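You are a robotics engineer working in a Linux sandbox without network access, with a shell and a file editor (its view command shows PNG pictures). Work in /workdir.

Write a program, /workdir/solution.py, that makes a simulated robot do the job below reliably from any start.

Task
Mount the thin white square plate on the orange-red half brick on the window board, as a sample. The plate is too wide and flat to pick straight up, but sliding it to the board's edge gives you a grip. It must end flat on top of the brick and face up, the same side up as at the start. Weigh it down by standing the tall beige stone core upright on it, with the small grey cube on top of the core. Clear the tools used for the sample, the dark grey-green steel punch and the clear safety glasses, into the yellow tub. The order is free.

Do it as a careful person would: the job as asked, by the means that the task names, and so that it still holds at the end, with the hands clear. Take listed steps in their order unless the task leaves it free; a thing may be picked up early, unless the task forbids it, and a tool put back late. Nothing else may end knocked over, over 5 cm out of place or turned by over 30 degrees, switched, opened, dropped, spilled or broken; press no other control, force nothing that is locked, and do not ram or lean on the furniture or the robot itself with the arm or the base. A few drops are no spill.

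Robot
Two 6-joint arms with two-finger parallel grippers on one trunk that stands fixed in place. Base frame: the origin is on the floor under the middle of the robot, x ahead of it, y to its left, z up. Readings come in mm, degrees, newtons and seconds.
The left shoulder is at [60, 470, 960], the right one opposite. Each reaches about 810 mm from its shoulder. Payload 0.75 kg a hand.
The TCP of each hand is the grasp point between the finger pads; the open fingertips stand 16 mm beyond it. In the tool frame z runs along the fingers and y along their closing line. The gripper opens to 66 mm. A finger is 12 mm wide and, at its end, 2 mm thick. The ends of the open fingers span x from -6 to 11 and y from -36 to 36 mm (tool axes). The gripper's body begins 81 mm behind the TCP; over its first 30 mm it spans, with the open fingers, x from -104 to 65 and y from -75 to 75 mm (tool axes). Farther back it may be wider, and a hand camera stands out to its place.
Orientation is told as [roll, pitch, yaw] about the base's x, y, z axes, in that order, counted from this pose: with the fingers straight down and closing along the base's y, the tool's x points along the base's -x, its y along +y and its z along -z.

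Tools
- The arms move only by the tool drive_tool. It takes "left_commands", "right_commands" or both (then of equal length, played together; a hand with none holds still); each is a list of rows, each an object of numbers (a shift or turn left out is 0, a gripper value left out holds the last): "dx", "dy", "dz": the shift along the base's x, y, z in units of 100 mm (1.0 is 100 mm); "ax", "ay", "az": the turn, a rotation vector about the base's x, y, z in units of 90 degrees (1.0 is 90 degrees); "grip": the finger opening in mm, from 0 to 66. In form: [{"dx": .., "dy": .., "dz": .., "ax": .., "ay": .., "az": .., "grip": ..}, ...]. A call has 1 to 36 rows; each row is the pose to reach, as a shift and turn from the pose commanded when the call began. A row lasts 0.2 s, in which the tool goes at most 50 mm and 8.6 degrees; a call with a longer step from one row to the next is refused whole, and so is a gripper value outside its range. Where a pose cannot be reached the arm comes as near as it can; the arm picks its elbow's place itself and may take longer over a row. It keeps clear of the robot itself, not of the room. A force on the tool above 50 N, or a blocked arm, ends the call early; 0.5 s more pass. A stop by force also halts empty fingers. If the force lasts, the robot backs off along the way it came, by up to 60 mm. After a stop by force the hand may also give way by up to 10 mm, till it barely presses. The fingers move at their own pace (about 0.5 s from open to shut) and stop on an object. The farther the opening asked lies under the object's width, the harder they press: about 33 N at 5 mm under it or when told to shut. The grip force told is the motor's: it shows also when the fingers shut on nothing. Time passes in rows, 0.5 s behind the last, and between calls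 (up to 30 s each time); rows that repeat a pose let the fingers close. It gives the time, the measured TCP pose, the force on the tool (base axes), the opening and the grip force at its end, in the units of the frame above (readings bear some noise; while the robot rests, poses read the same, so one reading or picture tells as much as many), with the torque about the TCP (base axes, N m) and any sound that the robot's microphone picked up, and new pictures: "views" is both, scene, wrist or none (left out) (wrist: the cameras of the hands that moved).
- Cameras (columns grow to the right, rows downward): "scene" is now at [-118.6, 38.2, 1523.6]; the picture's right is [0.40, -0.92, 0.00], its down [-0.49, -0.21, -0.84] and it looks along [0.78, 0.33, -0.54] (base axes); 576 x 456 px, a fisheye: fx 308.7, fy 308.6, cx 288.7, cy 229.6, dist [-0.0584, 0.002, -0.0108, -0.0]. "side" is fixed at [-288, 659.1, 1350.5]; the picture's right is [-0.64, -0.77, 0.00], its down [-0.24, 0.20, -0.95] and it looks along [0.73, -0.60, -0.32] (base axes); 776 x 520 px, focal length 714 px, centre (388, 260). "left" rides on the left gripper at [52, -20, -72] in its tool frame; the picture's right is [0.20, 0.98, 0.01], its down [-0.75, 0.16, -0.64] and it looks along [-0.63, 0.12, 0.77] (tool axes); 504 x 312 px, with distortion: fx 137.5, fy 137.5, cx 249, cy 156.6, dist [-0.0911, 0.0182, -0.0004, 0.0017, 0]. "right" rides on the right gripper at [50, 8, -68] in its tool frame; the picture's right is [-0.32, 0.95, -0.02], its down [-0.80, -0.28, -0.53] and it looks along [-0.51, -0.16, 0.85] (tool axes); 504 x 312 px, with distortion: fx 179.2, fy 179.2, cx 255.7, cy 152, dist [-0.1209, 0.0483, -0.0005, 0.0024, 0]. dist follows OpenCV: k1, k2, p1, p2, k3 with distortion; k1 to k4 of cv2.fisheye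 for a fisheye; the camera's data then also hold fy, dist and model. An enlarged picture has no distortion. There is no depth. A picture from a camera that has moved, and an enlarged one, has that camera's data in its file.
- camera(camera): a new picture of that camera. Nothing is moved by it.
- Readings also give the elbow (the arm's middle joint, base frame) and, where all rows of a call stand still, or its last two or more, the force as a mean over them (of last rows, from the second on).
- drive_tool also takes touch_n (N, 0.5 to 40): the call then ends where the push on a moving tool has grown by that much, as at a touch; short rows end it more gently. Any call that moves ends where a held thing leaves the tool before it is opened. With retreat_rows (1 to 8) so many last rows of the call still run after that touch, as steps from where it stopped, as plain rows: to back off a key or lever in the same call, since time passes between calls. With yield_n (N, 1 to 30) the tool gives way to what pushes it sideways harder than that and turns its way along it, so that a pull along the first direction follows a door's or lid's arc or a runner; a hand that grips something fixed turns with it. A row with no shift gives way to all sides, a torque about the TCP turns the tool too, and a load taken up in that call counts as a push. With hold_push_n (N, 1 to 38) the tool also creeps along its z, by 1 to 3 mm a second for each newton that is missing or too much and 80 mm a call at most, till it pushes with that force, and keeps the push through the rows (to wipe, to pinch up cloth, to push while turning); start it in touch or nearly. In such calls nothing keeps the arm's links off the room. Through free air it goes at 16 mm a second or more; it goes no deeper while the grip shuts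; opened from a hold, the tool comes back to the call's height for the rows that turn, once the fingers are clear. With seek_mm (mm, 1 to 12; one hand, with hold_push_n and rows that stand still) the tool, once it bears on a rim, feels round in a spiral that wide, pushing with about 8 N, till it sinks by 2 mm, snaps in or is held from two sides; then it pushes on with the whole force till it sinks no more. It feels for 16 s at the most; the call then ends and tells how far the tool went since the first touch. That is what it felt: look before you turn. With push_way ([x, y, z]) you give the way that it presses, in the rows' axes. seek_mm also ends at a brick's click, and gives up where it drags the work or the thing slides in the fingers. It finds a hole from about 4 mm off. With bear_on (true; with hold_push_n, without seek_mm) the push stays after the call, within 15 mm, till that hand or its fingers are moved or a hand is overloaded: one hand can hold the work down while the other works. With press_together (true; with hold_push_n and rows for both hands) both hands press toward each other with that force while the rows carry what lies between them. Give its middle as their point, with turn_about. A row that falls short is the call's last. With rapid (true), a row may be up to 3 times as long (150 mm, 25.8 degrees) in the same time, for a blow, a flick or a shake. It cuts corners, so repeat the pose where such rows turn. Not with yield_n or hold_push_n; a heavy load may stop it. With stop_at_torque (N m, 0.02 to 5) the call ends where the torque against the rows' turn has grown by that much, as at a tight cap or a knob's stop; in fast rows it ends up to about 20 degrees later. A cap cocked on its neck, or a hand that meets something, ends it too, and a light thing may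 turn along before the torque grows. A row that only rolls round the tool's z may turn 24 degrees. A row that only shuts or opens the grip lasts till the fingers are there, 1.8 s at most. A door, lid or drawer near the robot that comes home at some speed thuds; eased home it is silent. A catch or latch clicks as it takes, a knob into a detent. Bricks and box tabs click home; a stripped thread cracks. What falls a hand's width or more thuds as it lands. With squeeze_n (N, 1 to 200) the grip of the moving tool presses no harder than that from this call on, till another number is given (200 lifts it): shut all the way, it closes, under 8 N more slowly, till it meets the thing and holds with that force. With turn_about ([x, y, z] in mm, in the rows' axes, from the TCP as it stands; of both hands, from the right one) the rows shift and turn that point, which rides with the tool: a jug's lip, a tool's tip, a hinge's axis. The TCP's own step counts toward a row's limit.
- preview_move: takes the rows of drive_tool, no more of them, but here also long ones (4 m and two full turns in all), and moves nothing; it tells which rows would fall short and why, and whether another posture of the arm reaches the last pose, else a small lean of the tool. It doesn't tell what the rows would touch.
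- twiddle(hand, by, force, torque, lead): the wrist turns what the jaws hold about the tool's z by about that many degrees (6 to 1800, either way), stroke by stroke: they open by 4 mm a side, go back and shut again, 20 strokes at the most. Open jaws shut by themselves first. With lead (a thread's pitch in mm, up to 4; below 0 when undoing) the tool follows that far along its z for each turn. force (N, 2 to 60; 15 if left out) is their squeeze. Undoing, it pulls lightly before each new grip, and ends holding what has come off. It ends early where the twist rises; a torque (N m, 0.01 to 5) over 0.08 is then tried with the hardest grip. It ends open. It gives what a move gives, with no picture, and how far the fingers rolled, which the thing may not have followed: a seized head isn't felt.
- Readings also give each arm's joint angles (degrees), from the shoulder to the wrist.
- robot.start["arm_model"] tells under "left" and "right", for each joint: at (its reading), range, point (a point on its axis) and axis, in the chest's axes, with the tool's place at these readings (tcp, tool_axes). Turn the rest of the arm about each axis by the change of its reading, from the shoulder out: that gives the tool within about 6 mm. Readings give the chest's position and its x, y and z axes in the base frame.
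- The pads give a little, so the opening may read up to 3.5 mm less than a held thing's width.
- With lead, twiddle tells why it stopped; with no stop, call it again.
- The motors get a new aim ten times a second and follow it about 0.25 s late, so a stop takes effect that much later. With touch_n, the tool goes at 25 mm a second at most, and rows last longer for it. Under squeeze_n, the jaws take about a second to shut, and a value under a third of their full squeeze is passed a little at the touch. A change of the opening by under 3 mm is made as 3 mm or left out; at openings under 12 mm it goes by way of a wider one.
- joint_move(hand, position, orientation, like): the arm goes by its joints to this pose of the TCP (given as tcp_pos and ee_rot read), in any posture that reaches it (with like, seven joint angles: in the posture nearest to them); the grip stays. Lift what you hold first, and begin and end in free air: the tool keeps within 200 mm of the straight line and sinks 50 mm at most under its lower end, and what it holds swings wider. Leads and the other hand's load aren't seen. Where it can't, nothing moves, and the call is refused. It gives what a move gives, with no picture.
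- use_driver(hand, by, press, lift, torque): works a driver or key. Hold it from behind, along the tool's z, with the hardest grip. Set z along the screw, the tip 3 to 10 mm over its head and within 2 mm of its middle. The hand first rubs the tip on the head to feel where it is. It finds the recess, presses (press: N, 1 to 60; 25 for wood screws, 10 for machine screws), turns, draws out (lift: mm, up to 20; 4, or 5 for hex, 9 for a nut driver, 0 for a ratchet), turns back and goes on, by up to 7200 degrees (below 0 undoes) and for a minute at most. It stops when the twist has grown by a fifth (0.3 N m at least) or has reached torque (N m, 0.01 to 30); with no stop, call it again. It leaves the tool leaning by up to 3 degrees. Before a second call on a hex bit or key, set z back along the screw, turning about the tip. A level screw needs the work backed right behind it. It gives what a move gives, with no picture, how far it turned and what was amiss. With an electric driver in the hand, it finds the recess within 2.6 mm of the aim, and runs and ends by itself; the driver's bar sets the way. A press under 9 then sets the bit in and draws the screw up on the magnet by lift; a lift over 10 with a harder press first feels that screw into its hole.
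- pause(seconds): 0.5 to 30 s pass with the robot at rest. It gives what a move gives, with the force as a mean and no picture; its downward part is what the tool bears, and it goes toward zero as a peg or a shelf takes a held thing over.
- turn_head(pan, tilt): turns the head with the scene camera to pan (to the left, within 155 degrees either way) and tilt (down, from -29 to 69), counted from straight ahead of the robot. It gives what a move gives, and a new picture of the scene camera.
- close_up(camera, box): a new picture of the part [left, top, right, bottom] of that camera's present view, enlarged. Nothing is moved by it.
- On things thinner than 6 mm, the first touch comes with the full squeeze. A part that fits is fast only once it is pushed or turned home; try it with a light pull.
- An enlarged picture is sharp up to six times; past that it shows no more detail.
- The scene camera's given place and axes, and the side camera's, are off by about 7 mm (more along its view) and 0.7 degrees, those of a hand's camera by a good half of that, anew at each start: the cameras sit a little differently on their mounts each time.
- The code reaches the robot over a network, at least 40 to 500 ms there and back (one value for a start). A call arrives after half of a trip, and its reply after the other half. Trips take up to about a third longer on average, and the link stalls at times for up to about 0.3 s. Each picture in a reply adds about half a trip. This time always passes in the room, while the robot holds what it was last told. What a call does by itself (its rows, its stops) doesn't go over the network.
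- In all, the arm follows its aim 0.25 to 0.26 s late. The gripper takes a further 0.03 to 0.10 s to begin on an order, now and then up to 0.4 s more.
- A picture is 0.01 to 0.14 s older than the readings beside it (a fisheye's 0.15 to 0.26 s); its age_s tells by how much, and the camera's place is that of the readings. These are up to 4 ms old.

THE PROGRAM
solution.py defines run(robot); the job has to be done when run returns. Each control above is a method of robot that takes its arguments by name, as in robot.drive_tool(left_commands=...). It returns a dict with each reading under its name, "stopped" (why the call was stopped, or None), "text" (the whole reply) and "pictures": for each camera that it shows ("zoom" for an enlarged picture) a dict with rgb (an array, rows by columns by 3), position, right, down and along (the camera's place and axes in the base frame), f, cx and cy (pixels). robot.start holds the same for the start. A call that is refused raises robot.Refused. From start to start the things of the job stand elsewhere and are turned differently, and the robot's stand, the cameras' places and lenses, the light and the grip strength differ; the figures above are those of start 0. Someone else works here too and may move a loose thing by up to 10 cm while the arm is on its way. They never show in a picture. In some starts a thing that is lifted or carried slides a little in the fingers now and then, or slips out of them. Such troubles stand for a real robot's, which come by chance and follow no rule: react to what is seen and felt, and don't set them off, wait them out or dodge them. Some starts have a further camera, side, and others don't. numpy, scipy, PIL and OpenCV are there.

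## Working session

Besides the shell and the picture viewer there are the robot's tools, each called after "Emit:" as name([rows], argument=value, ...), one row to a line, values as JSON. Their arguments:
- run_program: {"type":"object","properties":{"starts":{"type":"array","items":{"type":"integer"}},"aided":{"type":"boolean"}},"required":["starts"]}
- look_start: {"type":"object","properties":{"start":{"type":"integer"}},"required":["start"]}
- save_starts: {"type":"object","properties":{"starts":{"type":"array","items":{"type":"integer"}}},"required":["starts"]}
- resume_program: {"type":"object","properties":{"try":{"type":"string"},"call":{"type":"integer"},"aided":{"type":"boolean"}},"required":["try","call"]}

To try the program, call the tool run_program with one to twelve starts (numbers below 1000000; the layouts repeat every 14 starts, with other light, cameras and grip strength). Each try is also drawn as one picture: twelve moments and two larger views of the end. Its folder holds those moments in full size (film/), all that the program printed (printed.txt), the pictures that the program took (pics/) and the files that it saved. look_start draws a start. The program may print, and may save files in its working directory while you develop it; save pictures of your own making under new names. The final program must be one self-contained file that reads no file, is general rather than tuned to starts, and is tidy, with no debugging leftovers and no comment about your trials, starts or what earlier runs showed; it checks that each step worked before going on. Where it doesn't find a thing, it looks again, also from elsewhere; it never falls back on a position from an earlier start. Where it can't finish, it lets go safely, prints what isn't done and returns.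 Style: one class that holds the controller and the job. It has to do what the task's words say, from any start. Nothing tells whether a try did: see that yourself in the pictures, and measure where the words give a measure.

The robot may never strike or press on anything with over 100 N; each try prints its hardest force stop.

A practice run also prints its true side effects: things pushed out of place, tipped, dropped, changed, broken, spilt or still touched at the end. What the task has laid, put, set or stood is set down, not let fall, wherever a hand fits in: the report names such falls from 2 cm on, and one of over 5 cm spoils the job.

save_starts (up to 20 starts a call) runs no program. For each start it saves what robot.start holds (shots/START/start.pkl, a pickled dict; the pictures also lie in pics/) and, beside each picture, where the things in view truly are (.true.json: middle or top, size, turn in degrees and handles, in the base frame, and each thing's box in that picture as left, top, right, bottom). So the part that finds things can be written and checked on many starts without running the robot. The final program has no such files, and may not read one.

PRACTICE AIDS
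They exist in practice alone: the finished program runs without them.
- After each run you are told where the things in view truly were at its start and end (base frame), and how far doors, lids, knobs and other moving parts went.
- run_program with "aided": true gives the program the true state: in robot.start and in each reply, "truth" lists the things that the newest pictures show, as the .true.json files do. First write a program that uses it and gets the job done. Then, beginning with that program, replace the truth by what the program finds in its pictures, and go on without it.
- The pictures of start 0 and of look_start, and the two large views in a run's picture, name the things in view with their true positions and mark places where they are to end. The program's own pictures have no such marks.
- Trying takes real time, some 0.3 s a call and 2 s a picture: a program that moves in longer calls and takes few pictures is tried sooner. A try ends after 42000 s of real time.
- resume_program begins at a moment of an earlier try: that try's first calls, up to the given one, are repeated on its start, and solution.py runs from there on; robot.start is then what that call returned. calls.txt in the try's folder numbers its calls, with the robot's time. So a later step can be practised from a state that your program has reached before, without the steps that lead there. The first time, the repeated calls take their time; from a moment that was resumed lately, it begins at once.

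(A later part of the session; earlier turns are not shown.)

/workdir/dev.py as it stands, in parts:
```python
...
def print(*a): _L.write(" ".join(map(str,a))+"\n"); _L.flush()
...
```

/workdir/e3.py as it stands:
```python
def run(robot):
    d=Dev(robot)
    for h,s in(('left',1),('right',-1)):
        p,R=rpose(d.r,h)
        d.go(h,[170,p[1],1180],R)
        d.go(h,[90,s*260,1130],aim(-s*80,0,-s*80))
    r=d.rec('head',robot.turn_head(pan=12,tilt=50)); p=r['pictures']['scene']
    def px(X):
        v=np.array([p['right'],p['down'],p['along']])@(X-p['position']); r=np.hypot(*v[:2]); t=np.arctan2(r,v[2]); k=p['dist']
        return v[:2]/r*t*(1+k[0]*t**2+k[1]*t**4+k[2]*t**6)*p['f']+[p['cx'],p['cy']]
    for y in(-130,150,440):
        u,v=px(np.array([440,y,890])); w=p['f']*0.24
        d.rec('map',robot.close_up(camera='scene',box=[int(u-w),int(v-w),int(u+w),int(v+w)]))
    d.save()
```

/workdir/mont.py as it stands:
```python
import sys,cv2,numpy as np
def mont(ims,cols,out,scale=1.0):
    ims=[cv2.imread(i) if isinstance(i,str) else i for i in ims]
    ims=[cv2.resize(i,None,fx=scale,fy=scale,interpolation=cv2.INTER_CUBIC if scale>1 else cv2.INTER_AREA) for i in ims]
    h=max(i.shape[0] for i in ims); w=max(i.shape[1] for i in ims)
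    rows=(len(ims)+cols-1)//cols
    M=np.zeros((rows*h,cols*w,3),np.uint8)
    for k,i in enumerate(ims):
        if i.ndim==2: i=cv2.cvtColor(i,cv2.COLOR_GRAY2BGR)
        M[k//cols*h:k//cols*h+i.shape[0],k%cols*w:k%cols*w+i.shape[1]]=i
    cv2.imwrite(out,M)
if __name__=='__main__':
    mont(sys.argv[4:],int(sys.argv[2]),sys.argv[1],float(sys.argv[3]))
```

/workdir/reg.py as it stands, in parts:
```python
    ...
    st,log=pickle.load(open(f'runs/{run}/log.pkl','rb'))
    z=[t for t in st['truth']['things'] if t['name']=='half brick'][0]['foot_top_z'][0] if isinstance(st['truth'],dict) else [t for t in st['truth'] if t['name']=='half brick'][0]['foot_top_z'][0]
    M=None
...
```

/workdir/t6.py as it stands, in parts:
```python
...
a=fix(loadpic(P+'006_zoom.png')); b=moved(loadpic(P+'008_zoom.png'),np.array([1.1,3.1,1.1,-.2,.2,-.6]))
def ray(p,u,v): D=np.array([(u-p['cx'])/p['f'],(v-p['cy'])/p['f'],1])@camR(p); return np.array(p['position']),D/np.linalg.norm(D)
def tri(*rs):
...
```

View /workdir/v/a.png

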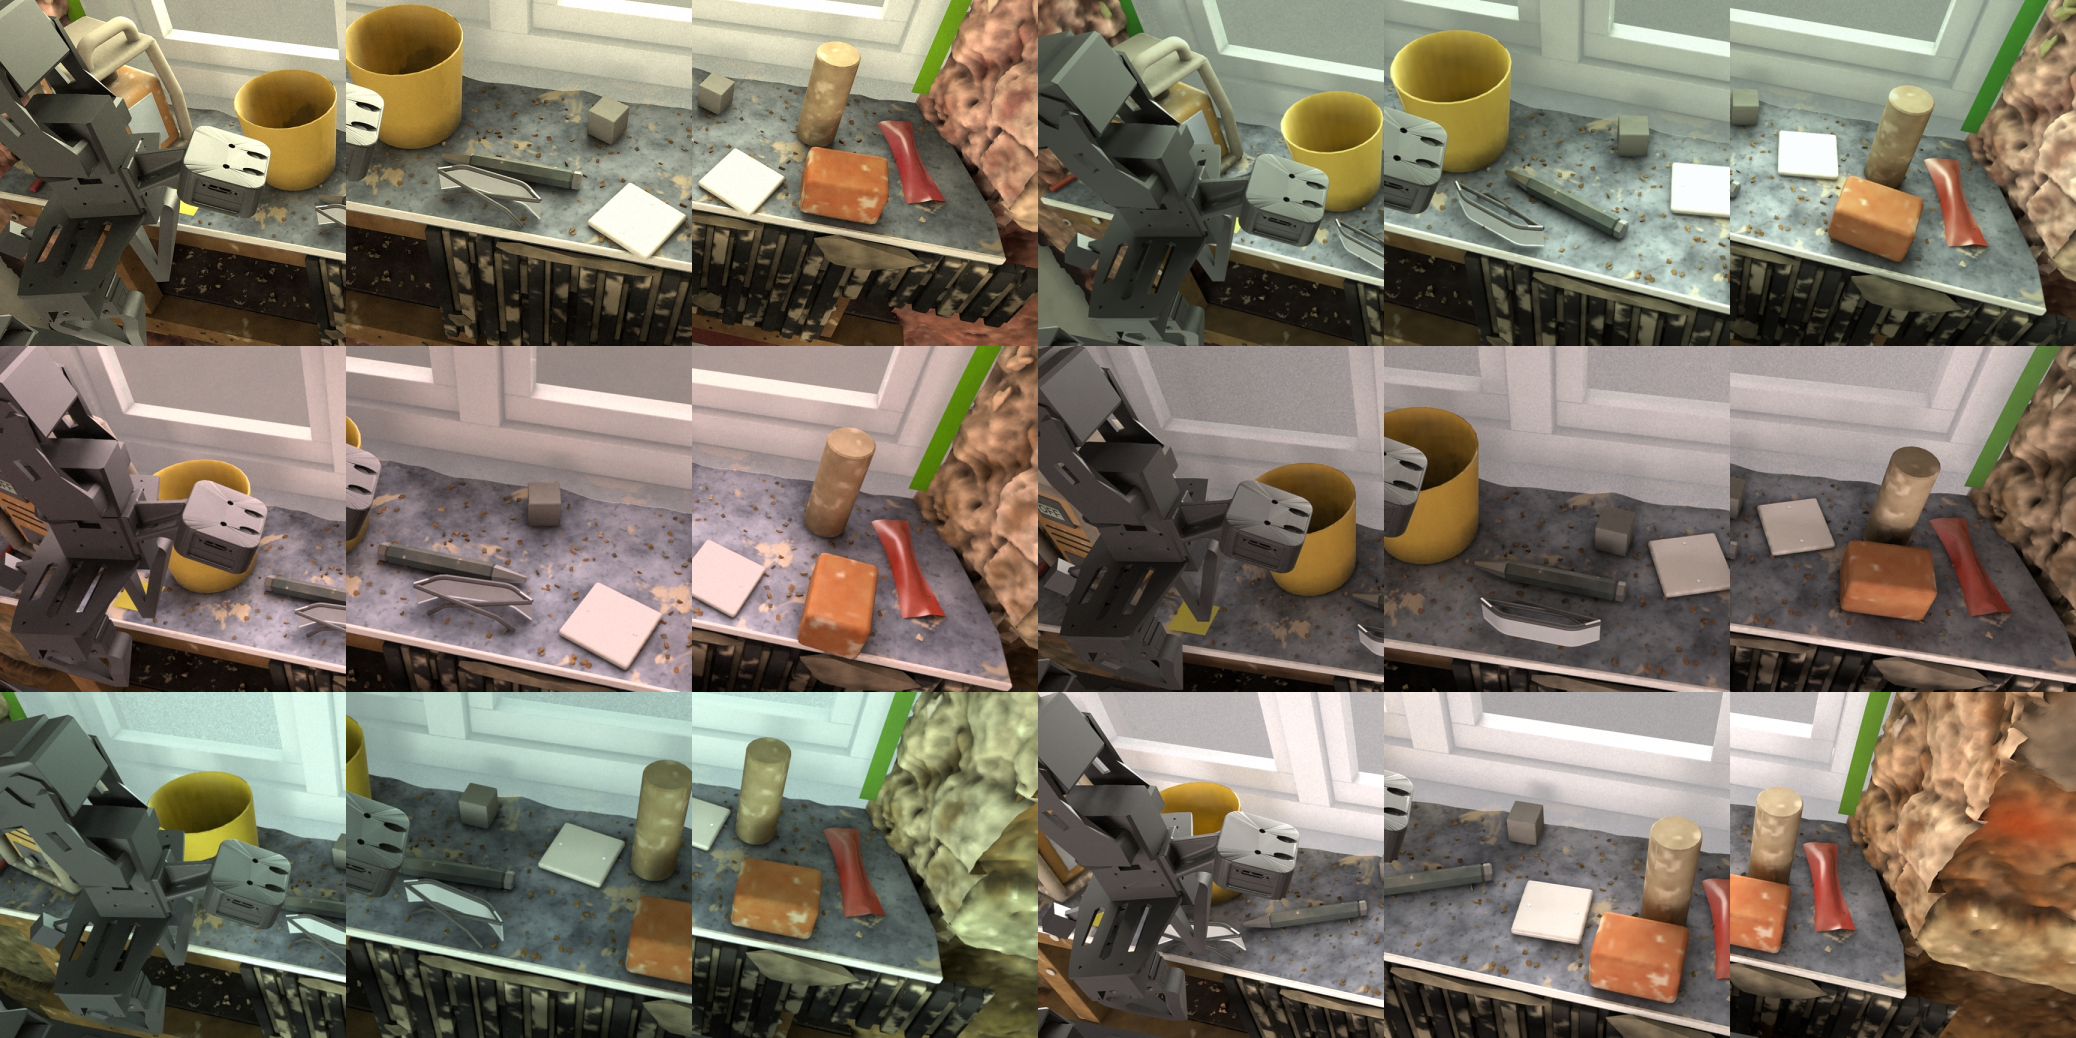

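```bash
cd /workdir
mkdir -p src; cat > src/p0_head.py <<'E'
"""Mounts the plate on the brick, weighs it down with core and cube, and clears the tools away.

Lengths are in mm and angles in degrees. Poses are 4 x 4 matrices in the base frame, or stacks of
them. A thing's frame lies in its middle. The board's frame lies in the right front corner of its
top, with x toward the window and y along the front edge.
"""
import itertools

import cv2
import numpy as np
from scipy.optimize import least_squares
from scipy.sparse.csgraph import dijkstra
from scipy.spatial import ConvexHull
from scipy.spatial.transform import Rotation

X, Y, Z = range(3)

# The arms.
SIDES = {"left": -1, "right": 1}
SHOULDERS = {"left": (60, 470, 960), "right": (60, -470, 960)}
UPPER_ARM, FOREARM, HAND = (59.55, 0, 300), 300, 199.7
JOINT_LIMITS = np.array([[-150, -80, 24, -165, 14, -168], [150, 66, 160, 165, 122, 168]])
PARKED = np.array([115, -28, 104, 0, 100, 0.0])
FULL_OPENING = 66
FINGERTIP = 16
PAD_X = 2.5

# The things: size, and colour as log(red / green) and log(blue / green) against the board's.
SIZES = {"tub": (148, 148, 130), "brick": (70, 100, 62), "plate": (86, 86, 9),
         "core": (56, 56, 145), "punch": (182, 24, 21), "glasses": (132, 37, 38),
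         "cube": (40, 40, 40)}
COLOURS = {"tub": (0.3, -1.4, 0.12, 0.5), "brick": (0.7, -0.7, 0.2, 0.3),
           "plate": (0.07, -0.1, 0.05, 0.08), "core": (0.25, -0.4, 0.1, 0.16),
           "punch": (0.0, -0.15, 0.06, 0.08), "glasses": (0.06, -0.1, 0.05, 0.07),
           "cube": (0.09, -0.18, 0.05, 0.08)}
TUB_FOOT_RADIUS, TUB_WALL = 58, 3
EDGE_BINS = 12


class Job:
    """The controller of both arms, with its eyes, and the job that they do."""

E
cat > src/p1_geom.py <<'E'
    # ---------------------------------------------------------------- geometry

    @staticmethod
    def turn(axis, degrees):
        angle = np.radians(degrees)
        pose = np.tile(np.eye(4), np.shape(angle) + (1, 1))
        i, j = (axis + 1) % 3, (axis + 2) % 3
        pose[..., i, i] = pose[..., j, j] = np.cos(angle)
        pose[..., j, i], pose[..., i, j] = np.sin(angle), -np.sin(angle)
        return pose

    @staticmethod
    def shift(x=0.0, y=0.0, z=0.0):
        offset = np.stack(np.broadcast_arrays(x, y, z), -1)
        pose = np.tile(np.eye(4), offset.shape[:-1] + (1, 1))
        pose[..., :3, 3] = offset
        return pose

    @staticmethod
    def make_pose(position, rotation):
        pose = np.eye(4)
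        pose[:3, :3], pose[:3, 3] = rotation.as_matrix(), position
        return pose

    @staticmethod
    def apply(pose, points):
        return np.asarray(points) @ np.swapaxes(pose[..., :3, :3], -1, -2) + pose[..., None, :3, 3]

    @staticmethod
    def combinations(*values):
        return [axis.ravel() for axis in np.meshgrid(*values, indexing="ij")]

    @staticmethod
    def corners(low, high):
        return np.array(list(itertools.product(*zip(low, high))), float)

    @staticmethod
    def rod(start, end, radius, end_radius=None, sides=8):
        """The corners of a prism or cone between two points."""
        along = np.subtract(end, start) / np.linalg.norm(np.subtract(end, start))
        across = np.cross(along, (0, 0, 1) if abs(along[Z]) < 0.9 else (1, 0, 0))
        across /= np.linalg.norm(across)
        angles = np.arange(sides)[:, None] * 2 * np.pi / sides
        ring = np.cos(angles) * across + np.sin(angles) * np.cross(along, across)
        return np.vstack([start + ring * radius, end + ring * (end_radius or radius)])

    def link_poses(self, hand, joints):
        """The frames of upper arm, forearm, wrist and tool."""
        q, side = np.moveaxis(joints, -1, 0), SIDES[hand]
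        upper = self.shift(*SHOULDERS[hand]) @ self.turn(Z, side * q[0]) @ self.turn(Y, q[1])
        fore = upper @ self.shift(*UPPER_ARM) @ self.turn(Y, q[2] - 90)
        wrist = fore @ self.shift(FOREARM) @ self.turn(X, side * q[3]) @ self.turn(Y, q[4])
        tool = wrist @ self.shift(HAND) @ self.turn(X, side * q[5]) @ self.turn(Y, 90)
        return upper, fore, wrist, tool

    def tool_pose(self, hand, joints):
        return self.link_poses(hand, joints)[-1]

    def joints_for(self, hand, pose):
        """Inverse kinematics with the elbow up. Out of reach, the elbow comes out straight."""
        wrist = pose[..., :3, 3] - HAND * pose[..., :3, Z] - SHOULDERS[hand]
        reach, upper = np.linalg.norm(wrist, axis=-1), np.linalg.norm(UPPER_ARM)

        def corner(near, far):
            cosine = (near ** 2 + reach ** 2 - far ** 2) / (2 * near * reach)
            return np.degrees(np.arccos(np.clip(cosine, -1, 1)))

        waist = np.degrees(np.arctan2(wrist[..., Y], wrist[..., X]))
        rise = np.degrees(np.arcsin(wrist[..., Z] / reach))
        shoulder = np.degrees(np.arctan2(UPPER_ARM[Z], UPPER_ARM[X])) - rise - corner(upper, FOREARM)
        dip = corner(FOREARM, upper) - rise
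        rest = self.turn(Y, -dip) @ self.turn(Z, -waist) @ pose @ self.turn(Y, -90)
        roll = np.degrees(np.arctan2(rest[..., 1, 0], -rest[..., 2, 0]))
        pitch = np.degrees(np.arccos(np.clip(rest[..., 0, 0], -1, 1)))
        spin = np.degrees(np.arctan2(rest[..., 0, 1], rest[..., 0, 2]))
        side = SIDES[hand]
        return np.stack([side * waist, shoulder, dip + 90 - shoulder, side * roll, pitch,
                         side * spin], -1)

    def read_pose(self, hand):
        angles = Rotation.from_euler("xyz", self.reading[f"{hand}_ee_rot"], degrees=True)
        return self.make_pose(self.reading[f"{hand}_tcp_pos"], angles) @ self.turn(Y, 180)

    def joints(self, hand):
        """The true joint angles, as far as they are known."""
        return self.joints_for(hand, self.read_pose(hand)) + self.joint_errors[hand]

    def tool(self, hand):
        return self.tool_pose(hand, self.joints(hand))

    def opening(self, hand):
        return self.reading[f"{hand}_gripper_width"]

    def arm_parts(self, hand, opening):
        """The arm as blocks of eight corners, each with the number of its link; fingers first."""
        def finger(side, near, far):
            return np.array([(PAD_X + x * width / 2, side * (opening / 2 + y * thickness), z)
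                             for x in (-1, 1) for y in (0, 1) for z, width, thickness in (near, far)])

        tip, knuckle, root = (FINGERTIP, 9, 3), (-44, 38, 29), (-70, 40, 29)
        lens = self.mounts[hand][:3, 3]
        blocks = [finger(side, *ends) for ends in ((knuckle, tip), (root, knuckle)) for side in (-1, 1)]
        blocks += [self.corners((-28, -72, -100), (32, 72, -70)),
                   self.corners((-112, -22, -138), (-30, 22, -97)),
                   self.corners(lens - (14, 13, 24), lens + (17, 13, 8)),
                   self.corners((-28, -25, -140), (28, 25, -100))]
        return [(3, block) for block in blocks] + [
            (2, self.corners((-22, -28, -22), (70, 28, 42))),
            (1, self.corners((-25, -32, -28), (290, 32, 28))),
            (0, self.corners((-25, -45, 0), (70, 45, 325)))]

E
cat > src/p2_see.py <<'E'
    # ---------------------------------------------------------------- pictures

    def told_pose(self, picture):
        axes = np.array([picture["right"], picture["down"], picture["along"]]).T
        return self.make_pose(picture["position"], Rotation.from_matrix(axes))

    @staticmethod
    def lens(f, cx, cy):
        return np.array([[f, 0, cx], [0, f, cy], [0, 0, 1.0]])

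    def camera_pose(self, view):
        """Where a view was truly taken from, as far as the calibration tells."""
        camera = view["camera"]
        pose = view["mount"] @ self.mount_errors[camera]
        if camera in SIDES:
            pose = self.tool_pose(camera, view["joints"] + self.joint_errors[camera]) @ pose
        return pose

    def project(self, view, points):
        rays = self.apply(np.linalg.inv(self.camera_pose(view)), points) @ view["lens"].T
        return np.clip(rays[..., :2] / np.maximum(rays[..., 2:], 1), -9999, 9999)

    def unproject(self, view, pixels, height):
        pose = self.camera_pose(view)
        rays = np.c_[pixels, np.ones(len(pixels))] @ np.linalg.inv(view["lens"]).T @ pose[:3, :3].T
        return pose[:3, 3] + rays * (height - pose[Z, 3]) / rays[:, 2:]

    def covered(self, view, blocks, rim):
        """The pixels of a view that convex blocks cover, with a rim round them."""
        mask = np.zeros(view["rgb"].shape[:2], np.uint8)
        for block in blocks:
            hull = cv2.convexHull(self.project(view, block).round().astype(np.int32))
            cv2.fillConvexPoly(mask, hull, 1)
        return cv2.dilate(mask, np.ones((2 * rim + 1, 2 * rim + 1))) > 0

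    def scene_view(self, points):
        """Close-ups of the head camera that take in the points, joined into one picture."""
        head = self.head_picture
        local = self.apply(np.linalg.inv(self.told_pose(head) @ self.mount_errors["scene"]), points)
        rays = local[:, :2] / local[:, 2:]
        pixels = cv2.fisheye.distortPoints(rays[None], self.lens(head["f"], head["cx"], head["cy"]),
                                           np.array(head["dist"], float))[0]
        limit = np.array(head["rgb"].shape[1::-1]) - 1
        low, high = np.clip(pixels.min(0), 0, limit), np.clip(pixels.max(0), 0, limit)
        count = max(1, round((high[0] - low[0]) / (0.45 * head["f"])))
        cuts = np.linspace(low[0], high[0], count + 1)
        tiles = []
        for left, right in zip(cuts, cuts[1:]):
            box = max(left - 4, 0), low[1], min(right + 4, limit[0]), high[1]
            reply = self.robot.close_up(camera="scene", box=[int(side) for side in box])
            tiles.append(reply["pictures"]["zoom"])
        return self.join(tiles, rays)

    def join(self, tiles, rays):
        f = np.clip(max(tile["f"] for tile in tiles), 1100, 1500)
        lens, size = self.lens(f, *(-f * rays.min(0))), (f * np.ptp(rays, axis=0)).astype(int)
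        rgb, seen = np.zeros((size[1], size[0], 3), np.uint8), np.zeros(size[::-1], bool)
        for tile in tiles:
            warp = (lens @ np.linalg.inv(self.lens(tile["f"], tile["cx"], tile["cy"])))[:2]
            inside = cv2.warpAffine(np.ones(tile["rgb"].shape[:2]), warp, size) > 0.999
            rgb[inside] = cv2.warpAffine(np.asarray(tile["rgb"], np.uint8), warp, size)[inside]
            seen |= inside
        view = {"camera": "scene", "mount": self.told_pose(tiles[0]), "lens": lens, "rgb": rgb}
        for hand in SIDES:
            links = self.link_poses(hand, self.joints(hand))
            parts = self.arm_parts(hand, self.opening(hand))
            seen &= ~self.covered(view, [self.apply(links[link], block) for link, block in parts], 3)
        return {**view, "seen": seen}

    def hand_view(self, hand):
        """The hand camera's picture, redrawn without distortion as if it looked along the fingers."""
        picture = self.robot.camera(camera=hand)["pictures"][hand]
        mount, lens, size = self.mounts[hand], self.lens(190, 300, 300), (520, 600)
        maps = cv2.initUndistortRectifyMap(
            self.lens(picture["f"], picture["cx"], picture["cy"]), np.array(picture["dist"], float),
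            mount[:3, :3], lens, size, cv2.CV_32FC1)
        rgb = np.asarray(picture["rgb"], np.uint8)
        view = {"camera": hand, "mount": self.shift(*mount[:3, 3]), "lens": lens,
                "joints": self.joints_for(hand, self.read_pose(hand)),
                "rgb": cv2.remap(rgb, *maps, cv2.INTER_CUBIC)}
        rows, columns = np.mgrid[:size[1], :size[0]]
        rays = np.dstack([columns, rows, np.ones_like(rows)]) @ np.linalg.inv(lens).T
        seen = rays @ mount[:3, Z] > 0.5 * np.linalg.norm(rays, axis=-1)
        seen &= cv2.remap(np.ones(rgb.shape[:2]), *maps, cv2.INTER_LINEAR) > 0.999
        fingers = [self.apply(self.tool(hand), block)
                   for _, block in self.arm_parts(hand, self.opening(hand))[:2]]
        return {**view, "seen": seen & ~self.covered(view, fingers, 5)}

    def plan_view(self, view, frame, xs, ys):
        """What a view shows of a level plane, as seen from above, and where it shows it."""
        x, y = np.meshgrid(xs, ys, indexing="ij")
        points = self.apply(frame, np.dstack([x, y, np.zeros_like(x)]))
        pixels = self.project(view, points).astype(np.float32)
        seen = cv2.remap(view["seen"].astype(np.uint8), pixels, None, cv2.INTER_NEAREST) > 0
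        return cv2.remap(view["rgb"], pixels, None, cv2.INTER_CUBIC), seen

    # ---------------------------------------------------------------- finding things

    def convex_parts(self, name):
        half = np.array(SIZES[name]) / 2
        if name == "tub":
            return [self.rod((0, 0, -half[Z]), (0, 0, half[Z]), TUB_FOOT_RADIUS, half[X], 48)]
        if name == "core":
            return [self.rod((0, 0, -half[Z]), (0, 0, half[Z]), half[X], sides=32)]
        if name == "punch":
            return [self.rod((-51, 0, 0), (79, 0, 0), 12, sides=6),
                    self.rod((-91, 0, 0), (-51, 0, 0), 2.5, 10, 6),
                    self.rod((79, 0, 0), (91, 0, 0), 11, sides=6)]
        if name == "glasses":
            bow = [(-66, -2), (-40, -16.5), (40, -16.5), (66, -2)]
            wires = [(2.2, [(x, y, 16) for x, y in bow]),
                     (2.2, [(66, -2, 15), (-30, 15, 0.5), (-50, 17, -17)]),
                     (2.2, [(-66, -2, 15), (30, 9.5, 1.5), (50, 11.5, -16)]),
                     (0.4, [(-66, -2, 13)] + [(x, y, -18.5) for x, y in bow] + [(66, -2, 13)])]
            return [self.rod(a, b, radius) for radius, line in wires for a, b in zip(line, line[1:])]
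        bevel = {"brick": 4, "plate": 1}.get(name, 0)
        return [np.vstack([self.corners(-inner, inner) for inner in half - bevel * (1 - np.eye(3))])]

    def edge_model(self, name):
        """Points on a thing's edges, each with the edge's direction and its two faces' normals."""
        samples = []
        for part in self.convex_parts(name):
            hull = ConvexHull(part)
            for face, neighbours in enumerate(hull.neighbors):
                for corner, other in enumerate(neighbours):
                    normals = hull.equations[[face, other], :3]
                    start, end = part[np.delete(hull.simplices[face], corner)]
                    length = np.linalg.norm(end - start)
                    if face < other and normals[0] @ normals[1] < 0.9999:
                        count = int(length / 4)
                        samples += [(start + (end - start) * (i + 0.5) / count,
                                     (end - start) / length, *normals) for i in range(count)]
        return np.swapaxes(samples, 0, 1)

    def outline(self, name, pose, view):
        """The edge points that a view would show of a thing, their direction bins, inner points."""
        points, directions, first, second = self.edge_models[name]
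        to_eye = (np.linalg.inv(pose) @ self.camera_pose(view))[:3, 3] - points
        facing = (first * to_eye).sum(1) > 0, (second * to_eye).sum(1) > 0
        sharp = ((first * second).sum(1) < 0.3) & (name != "glasses")
        shown = (facing[0] != facing[1]) | (facing[0] & sharp)
        edge = self.apply(pose, points[shown])
        step = self.project(view, edge + directions[shown] @ pose[:3, :3].T) - self.project(view, edge)
        bins = np.round(np.arctan2(step[:, 1], step[:, 0]) / np.pi * EDGE_BINS).astype(int)
        inner = np.transpose(self.combinations(*[(-0.3, 0, 0.3)] * 3)) * SIZES[name]
        if name == "glasses":
            inner[:, Y] = -16.5
        return edge, bins % EDGE_BINS, self.apply(pose, inner)

    @staticmethod
    def log_image(rgb, blur):
        return np.log(cv2.GaussianBlur(rgb.astype(np.float32), (0, 0), blur) + 8)

    def edge_maps(self, view):
        """For each direction, how clearly a straight edge runs through each pixel, from 0 to 1."""
        if "edges" not in view:
            image = self.log_image(view["rgb"], 0.6)
            image = 2 * image - image.mean(2, keepdims=True)
            rows, columns = np.mgrid[-8:9, -8:9]
            maps = []
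            for angle in np.arange(EDGE_BINS) * np.pi / EDGE_BINS:
                along = columns * np.cos(angle) + rows * np.sin(angle)
                across = rows * np.cos(angle) - columns * np.sin(angle)
                halves = []
                for middle in (-3.5, 3.5):
                    kernel = across * np.exp(-across ** 2 / 1.6 - (along - middle) ** 2 / 8)
                    kernel -= np.abs(kernel) * kernel.sum() / np.abs(kernel).sum()
                    halves.append(cv2.filter2D(image, -1, 2 * kernel / np.abs(kernel).sum()))
                maps.append(np.sqrt(np.maximum(np.einsum("ijk,ijk->ij", *halves) / 3, 0)))
            maps = np.maximum(np.array(maps) - 0.7 * np.roll(maps, EDGE_BINS // 2, 0), 0)
            view["edges"] = maps / (maps + 0.1)
        return view["edges"]

    def evidence(self, name, view, hidden):
        """Edge maps and the thing's colour map; hidden pixels speak neither for nor against it."""
        image = self.log_image(view["rgb"], 1.5) - self.board_colour
        red, blue, red_spread, blue_spread = COLOURS[name]
        miss = (((image[..., 0] - image[..., 1] - red) / red_spread) ** 2
                + ((image[..., 2] - image[..., 1] - blue) / blue_spread) ** 2)
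        colour = 1 / (1 + (miss / 2) ** 2)
        if name == "plate":
            colour *= np.clip(image[..., 1] / 0.5, 0, 1)
        maps = np.concatenate([self.edge_maps(view), colour[None]], dtype=np.float32)
        seen = cv2.erode((view["seen"] & ~hidden).astype(np.uint8), np.ones((5, 5)), borderValue=0) > 0
        maps[:, ~seen] = 0.3
        return view, maps, seen

    def rate(self, name, pose, offsets, evidence, most=200):
        """How well the pictures bear out the thing at a pose, shifted by each of the offsets."""
        total = 0
        for view, maps, _ in evidence:
            edge, bins, inner = self.outline(name, self.shift(*offsets.mean(0)) @ pose, view)
            every = len(edge) // most + 1
            edge, bins, inner = edge[::every], bins[::every], inner[::2]
            camera = view["lens"] @ np.linalg.inv(self.camera_pose(view))[:3]
            base = np.float32(np.vstack([edge, inner]) @ camera[:, :3].T + camera[:, 3]).T
            u, v, depth = base[:, None] + np.float32(camera[:, :3] @ offsets.T)[:, :, None]
            depth = np.maximum(depth, 1)
            columns = np.clip(u / depth + 0.5, 0, maps.shape[2] - 1).astype(np.int32)
            rows = np.clip(v / depth + 0.5, 0, maps.shape[1] - 1).astype(np.int32)
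            layers = np.r_[bins, np.full(len(inner), EDGE_BINS)].astype(np.int32)
            values = maps.take((layers * maps.shape[1] + rows) * maps.shape[2] + columns)
            total += values[:, :len(edge)].mean(1) * (0.5 + 0.5 * values[:, len(edge):].mean(1))
        return total / len(evidence)

    def refine(self, name, pose, evidence, frame, steps=(1.5, 0.4)):
        """The best pose nearby, shifted in the frame's x and y and turned about its z."""
        radius = np.linalg.norm(SIZES[name]) / 2
        for step in steps:
            offsets = np.transpose(self.combinations(*[np.arange(-4, 5) * step] * 2)) @ frame[:3, :2].T
            turned = self.turned(name, pose, frame, np.degrees(np.arange(-3, 4) * step / radius))
            scores = np.array([self.rate(name, each, offsets, evidence) for each in turned])
            i, j = np.unravel_index(scores.argmax(), scores.shape)
            pose = self.shift(*offsets[j]) @ turned[i]
        return scores.max(), pose

    @staticmethod
    def turned(name, pose, frame, angles):
        """A thing's pose turned on the spot about the frame's z, unless that changes nothing."""
        if name in ("tub", "core") and abs(pose[:3, Z] @ frame[:3, Z]) > 0.99:
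            return pose[None]
        poses = np.tile(pose, (len(angles), 1, 1))
        turns = Rotation.from_rotvec(np.outer(angles, frame[:3, Z]), degrees=True)
        poses[:, :3, :3] = turns.as_matrix() @ pose[:3, :3]
        return poses

    def search(self, name, pose, evidence, frame, reach, swing):
        """The best score and pose within reach along the frame's x and y, and swing about its z."""
        coarse = [(view, np.array([cv2.dilate(layer, np.ones((5, 5))) for layer in maps]), seen)
                  for view, maps, seen in evidence]
        y, x = self.combinations(*[np.arange(-far, far + 1, 4) for far in reach[::-1]])
        offsets = np.c_[x, y] @ frame[:3, :2].T
        count = int(np.radians(swing) * np.linalg.norm(SIZES[name]) / 10) + 1
        turned = self.turned(name, pose, frame, np.linspace(-swing, swing, 2 * count + 1))
        strips = np.array_split(offsets, int(reach[1] / 80) + 1)
        scores = np.array([np.concatenate([self.rate(name, each, strip, coarse, 50) for strip in strips])
                           for each in turned])
        best_turn, best = scores.argmax(0), scores.max(0)
        found = []
        while len(found) < 4 + 2 * len(strips) and best.max() > 0.7 * scores.max():
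            j = best.argmax()
            guess = self.shift(*offsets[j]) @ turned[best_turn[j]]
            guesses = self.turned(name, guess, frame, (0, 180) if swing >= 180 else (0,))
            found += [self.refine(name, each, evidence, frame, (1.5,)) for each in guesses]
            best[np.linalg.norm(offsets - offsets[j], axis=1) < 9] = 0
        return self.refine(name, max(found, key=lambda each: each[0])[1], evidence, frame, (1.0, 0.3))

E
cat > t7.py <<'E'
import pickle,sys,time
exec(open('src/p0_head.py').read()+open('src/p1_geom.py').read()+open('src/p2_see.py').read())
from mont import mont
np.set_printoptions(precision=2,suppress=True,linewidth=170)
SW={'tub':0,'core':0,'brick':90,'plate':45,'cube':45,'punch':180,'glasses':180}
ims=[]
for s in sys.argv[1:]:
    st,log=pickle.load(open(f'runs/005_start{s}/log.pkl','rb'))
    j=Job(); j.reading=[r for t,r,c in log if t=='head'][0]; j.joint_errors={h:np.zeros(6) for h in SIDES}; j.mount_errors={h:np.eye(4) for h in ['scene','left','right']}
    j.mounts={h:j.shift(50,0,-70) for h in SIDES}; j.edge_models={n:j.edge_model(n) for n in SIZES}
    tiles=[r['pictures']['zoom'] for t,r,c in log if t=='map']
    loc=j.apply(np.linalg.inv(j.told_pose(tiles[0])),j.corners((230,-330,860),(620,560,1000))); v=j.join(tiles,loc[:,:2]/loc[:,2:])
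    T={t['name'].split()[-1]:t for t in st['truth']}; z=T['brick']['foot_top_z'][0]
    im,seen=j.plan_view(v,j.shift(T['punch']['centre'][0],100,z),np.arange(-60,100,2),np.arange(-250,250,2)); j.board_colour=np.median(j.log_image(im,1)[seen],0)
    hidden=np.zeros_like(v['seen']); out=v['rgb'][:,:,::-1].copy(); print(s,out.shape,j.board_colour)
    for n in SIZES:
        t0=time.time(); ev=[j.evidence(n,v,hidden)]
        sc,p=j.search(n,j.shift(T['punch']['centre'][0]+40,150,z+SIZES[n][2]/2),ev,np.eye(4),(140,400),SW[n])
        e,b,inner=j.outline(n,p,v); px=j.project(v,inner).astype(int); L=np.median((j.log_image(v['rgb'],1.5)-j.board_colour)[px[:,1],px[:,0]],0)
        hidden|=j.covered(v,[j.apply(p,np.vstack(j.convex_parts(n)))],1)
        t1=time.time()-t0
        sc2,p2=j.search(n,j.shift(T['punch']['centre'][0]+40,150,z+SIZES[n][2]/2),[j.evidence(n,v,hidden)],np.eye(4),(140,400),SW[n])
        print('  ',n.ljust(8),'%.2f next %.2f'%(sc,sc2),(p[:3,3]-T[n]['centre'])[:2].round(),'yaw %.0f'%((np.degrees(np.arctan2(p[1,0],p[0,0]))-T[n]['yaw']+SW[n])%max(2*SW[n],1)-SW[n]),'col',np.array([L[0]-L[1],L[2]-L[1],L[1]]),'%.1fs'%t1)
        for u in j.project(v,e): cv2.circle(out,(int(u[0]*8),int(u[1]*8)),6,(0,255,0),-1,cv2.LINE_AA,3)
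    ims.append(out)
mont(ims,1,'v/a.png')
E
python3 t7.py 1 2 3 5 7
```

```text
1 (733, 1599, 3) [5.   4.91 4.73]
   tub      0.06 next 0.20 [ 15. -57.] yaw 0 col [ 0.16 -0.49 -0.05] 2.5s
   brick    0.22 next 0.27 [ -4. 408.] yaw -1 col [-0.12 -0.01  0.03] 0.5s
   plate    0.19 next 0.19 [152. 269.] yaw 8 col [ 0.16 -0.41 -0.22] 0.2s
   core     0.19 next 0.21 [ 29. 443.] yaw 0 col [ 0.24 -0.78 -0.41] 0.1s
   punch    0.30 next 0.28 [-111.  -74.] yaw -169 col [ 0.03 -0.14 -0.41] 1.2s
   glasses  0.20 next 0.20 [229. 225.] yaw 130 col [ 0.14 -0.52 -0.  ] 0.9s
   cube     0.20 next 0.20 [ 63. 358.] yaw 35 col [ 0.18 -0.65 -0.11] 0.2s
2 (730, 1589, 3) [5.01 5.06 4.92]
   tub      0.04 next 0.19 [ -1. -78.] yaw 0 col [-0.01 -0.49 -0.09] 2.5s
   brick    0.20 next 0.27 [ -3. 391.] yaw 7 col [-0.04  0.05 -0.09] 0.4s
   plate    0.22 next 0.18 [-135.  276.] yaw -9 col [-0.04  0.08  0.05] 0.3s
   core     0.17 next 0.20 [ 44. 461.] yaw 0 col [ 0.21 -0.85 -0.24] 0.1s
   punch    0.19 next 0.19 [169. 182.] yaw 143 col [ 0.26 -0.94 -0.48] 1.2s
   glasses  0.20 next 0.20 [217. 164.] yaw -38 col [ 0.19 -0.76 -0.09] 1.0s
   cube     0.20 next 0.20 [ 32. 301.] yaw 14 col [ 0.25 -0.95 -0.35] 0.2s
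3 (735, 1601, 3) [5.07 4.94 4.95]
   tub      0.10 next 0.18 [-106. -495.] yaw 0 col [ 0.13 -0.39 -0.02] 2.3s
   brick    0.20 next 0.21 [-14. 611.] yaw -69 col [-0.03 -0.03 -0.81] 0.4s
   plate    0.08 next 0.20 [-8. 73.] yaw 7 col [-0.04  0.05  0.17] 0.2s
   core     0.12 next 0.20 [42. 54.] yaw 0 col [-0.04 -0.03  0.11] 0.1s
   punch    0.34 next 0.21 [-13. -21.] yaw 0 col [-0.01 -0.04 -0.33] 1.1s
   glasses  0.20 next 0.20 [ 10. 100.] yaw -173 col [-0.03 -0.05  0.21] 0.9s
   cube     0.19 next 0.19 [ -95. -216.] yaw 41 col [-0.02 -0.02 -0.19] 0.2s
5 (733, 1601, 3) [4.44 4.33 4.21]
   tub      0.10 next 0.20 [ 12. -63.] yaw 0 col [ 0.17 -0.51  0.36] 2.4s
   brick    0.23 next 0.13 [ 65. 410.] yaw 1 col [ 0.2  -0.68  0.44] 0.4s
   plate    0.15 next 0.20 [  61. -115.] yaw 24 col [0.05 0.08 0.12] 0.2s
   core     0.20 next 0.20 [ 22. 368.] yaw 0 col [ 0.19 -0.06  0.09] 0.1s
   punch    0.13 next 0.20 [  83. -261.] yaw 107 col [-0.05 -0.3  -0.01] 1.0s
   glasses  0.18 next 0.19 [ 135. -244.] yaw 110 col [ 0.04 -0.31 -0.05] 0.9s
   cube     0.21 next 0.20 [ -23. -193.] yaw -12 col [-0.01 -0.13 -0.21] 0.2s
7 (735, 1602, 3) [4.47 4.5  4.39]
   tub      0.14 next 0.20 [  8. -70.] yaw 0 col [-0.09 -0.39  0.43] 2.4s
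   brick    0.20 next 0.22 [ 7. 72.] yaw -89 col [-0.07  0.09  0.01] 0.4s
   plate    0.20 next 0.27 [-118.  100.] yaw 13 col [-0.07  0.02  0.11] 0.3s
   core     0.19 next 0.20 [-160.   34.] yaw 0 col [-0.08  0.1   0.05] 0.1s
   punch    0.18 next 0.21 [ 113. -287.] yaw -97 col [ 0.05 -0.24  0.11] 1.1s
   glasses  0.19 next 0.21 [ 117. -221.] yaw -59 col [ 0.31 -0.18 -0.2 ] 0.9s
   cube     0.32 next 0.25 [  59. -243.] yaw 9 col [ 0.04 -0.27  0.46] 0.2s
```

```bash
cd /workdir; cat runs/005_start1/pics/*zoom.json; python3 -c "
import cv2; i=cv2.imread('v/a.png'); cv2.imwrite('v/b.png',cv2.resize(i[:733],None,fx=.6,fy=.6,interpolation=cv2.INTER_AREA))"
```

```text
{"position": [-126.5, 17.0, 1495.8], "right": [0.2062, -0.9785, 0.0], "down": [-0.7496, -0.158, -0.6427], "along": [0.6289, 0.1326, -0.7661], "f": 989.1, "cx": -70.6, "cy": 307.2, "age_s": 0.234}{"position": [-126.5, 17.0, 1495.8], "right": [0.2062, -0.9785, 0.0], "down": [-0.7496, -0.158, -0.6427], "along": [0.6289, 0.1326, -0.7661], "f": 1128.8, "cx": 310.0, "cy": 372.8, "age_s": 0.223}{"position": [-126.5, 17.0, 1495.8], "right": [0.2062, -0.9785, 0.0], "down": [-0.7496, -0.158, -0.6427], "along": [0.6289, 0.1326, -0.7661], "f": 949.2, "cx": 658.3, "cy": 422.9, "age_s": 0.253}
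```

View /workdir/v/b.png

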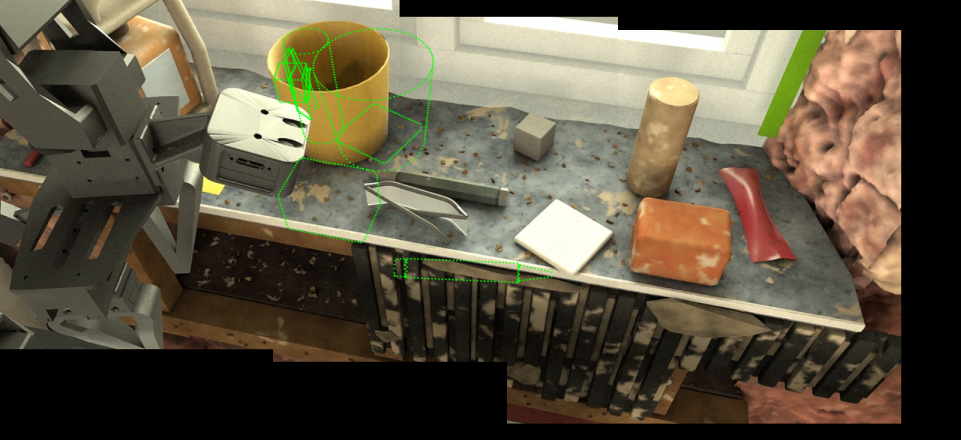

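```bash
cd /workdir; python3 - <<'E'
s=open('src/p2_see.py').read()
s=s.replace("""        total = 0
        for view, maps, _ in evidence:
            edge, bins, inner = self.outline(name, self.shift(*offsets.mean(0)) @ pose, view)
""","""        pose, offsets = self.shift(*offsets.mean(0)) @ pose, offsets - offsets.mean(0)
        total = 0
        for view, maps, _ in evidence:
            edge, bins, inner = self.outline(name, pose, view)
""")
open('src/p2_see.py','w').write(s)
E
python3 t7.py 1 2 3 5 7; python3 -c "
import cv2,numpy as np; i=cv2.imread('v/a.png'); cv2.imwrite('v/b.png',np.vstack([i[20:500,350:1350],i[735*3+100:735*3+620,350:1350]]))"
```

```text
1 (733, 1599, 3) [5.   4.91 4.73]
   tub      0.39 next 0.24 [20.  1.] yaw 0 col [ 0.15 -0.68  0.09] 2.4s
   brick    0.49 next 0.27 [16. -6.] yaw 0 col [ 0.39 -0.36 -0.08] 0.5s
   plate    0.38 next 0.28 [15. -4.] yaw -0 col [-0.09  0.13  0.66] 0.3s
   core     0.38 next 0.30 [21. -6.] yaw 0 col [ 0.1  -0.19  0.03] 0.1s
   punch    0.32 next 0.36 [-100.  -70.] yaw -158 col [ 0.05 -0.13 -0.25] 1.2s
   glasses  0.36 next 0.32 [ -52. -178.] yaw 179 col [ 0.05 -0.14 -0.39] 0.9s
   cube     0.28 next 0.30 [ 72. 372.] yaw -31 col [ 0.14 -0.51 -0.02] 0.2s
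2 (730, 1589, 3) [5.01 5.06 4.92]
   tub      0.44 next 0.22 [-5. -9.] yaw 0 col [ 0.16 -0.72 -0.02] 2.5s
   brick    0.40 next 0.28 [-2. -5.] yaw 0 col [ 0.39 -0.36 -0.02] 0.4s
   plate    0.37 next 0.29 [-4. -6.] yaw 0 col [0.03 0.14 0.51] 0.3s
   core     0.43 next 0.27 [-6. -4.] yaw 0 col [ 0.16 -0.21 -0.26] 0.1s
   punch    0.33 next 0.30 [-7. -6.] yaw -1 col [-0.03 -0.03 -0.54] 1.2s
   glasses  0.35 next 0.26 [211. 324.] yaw 144 col [ 0.04 -0.1  -0.26] 1.0s
   cube     0.30 next 0.28 [-4. -6.] yaw 0 col [ 0.   -0.05 -0.21] 0.2s
3 (735, 1601, 3) [5.07 4.94 4.95]
   tub      0.27 next 0.21 [-8.  6.] yaw 0 col [ 0.14 -0.37 -0.17] 2.4s
   brick    0.44 next 0.23 [-1.  3.] yaw -0 col [ 0.38 -0.46 -0.02] 0.4s
   plate    0.46 next 0.27 [-6.  3.] yaw 1 col [-0.   -0.04  0.5 ] 0.2s
   core     0.56 next 0.29 [-3.  4.] yaw 0 col [ 0.16 -0.29 -0.2 ] 0.1s
   punch    0.40 next 0.22 [-10.   4.] yaw 2 col [-0.02 -0.07 -0.3 ] 1.2s
   glasses  0.37 next 0.24 [-5.  4.] yaw 1 col [ 0.   -0.02  0.02] 1.0s
   cube     0.35 next 0.27 [-6.  4.] yaw -2 col [ 0.03 -0.08 -0.34] 0.2s
5 (733, 1601, 3) [4.44 4.33 4.21]
   tub      0.35 next 0.24 [16. -2.] yaw 0 col [ 0.09 -0.46  0.24] 2.5s
   brick    0.43 next 0.26 [ 8. -1.] yaw -1 col [ 0.33 -0.3   0.15] 0.4s
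   plate    0.42 next 0.27 [11. -2.] yaw -1 col [-0.01  0.05  0.73] 0.3s
   core     0.35 next 0.21 [ 5. -2.] yaw 0 col [ 0.09 -0.13  0.6 ] 0.1s
   punch    0.27 next 0.26 [12.  2.] yaw 0 col [-0.06  0.05 -0.15] 1.2s
   glasses  0.35 next 0.31 [ -43. -374.] yaw 4 col [ 0.07 -0.04  0.22] 1.0s
   cube     0.24 next 0.23 [-147.  353.] yaw 8 col [ 0.01 -0.03 -0.17] 0.2s
7 (735, 1602, 3) [4.47 4.5  4.39]
   tub      0.34 next 0.19 [ 16. -12.] yaw 0 col [-0.01 -0.46  0.29] 2.5s
   brick    0.44 next 0.27 [ 16. -13.] yaw -0 col [ 0.36 -0.43  0.03] 0.4s
   plate    0.44 next 0.30 [ 17. -14.] yaw 0 col [-0.07 -0.01  0.74] 0.2s
   core     0.37 next 0.20 [ 16. -12.] yaw 0 col [ 0.03 -0.26  0.45] 0.1s
   punch    0.36 next 0.27 [  -0. -501.] yaw 107 col [ 0.03 -0.18  0.11] 1.1s
   glasses  0.28 next 0.24 [ 13. -12.] yaw 1 col [-0.09  0.05  0.93] 1.0s
   cube     0.28 next 0.27 [ 17. -13.] yaw 0 col [-0.07 -0.04  0.25] 0.2s
```

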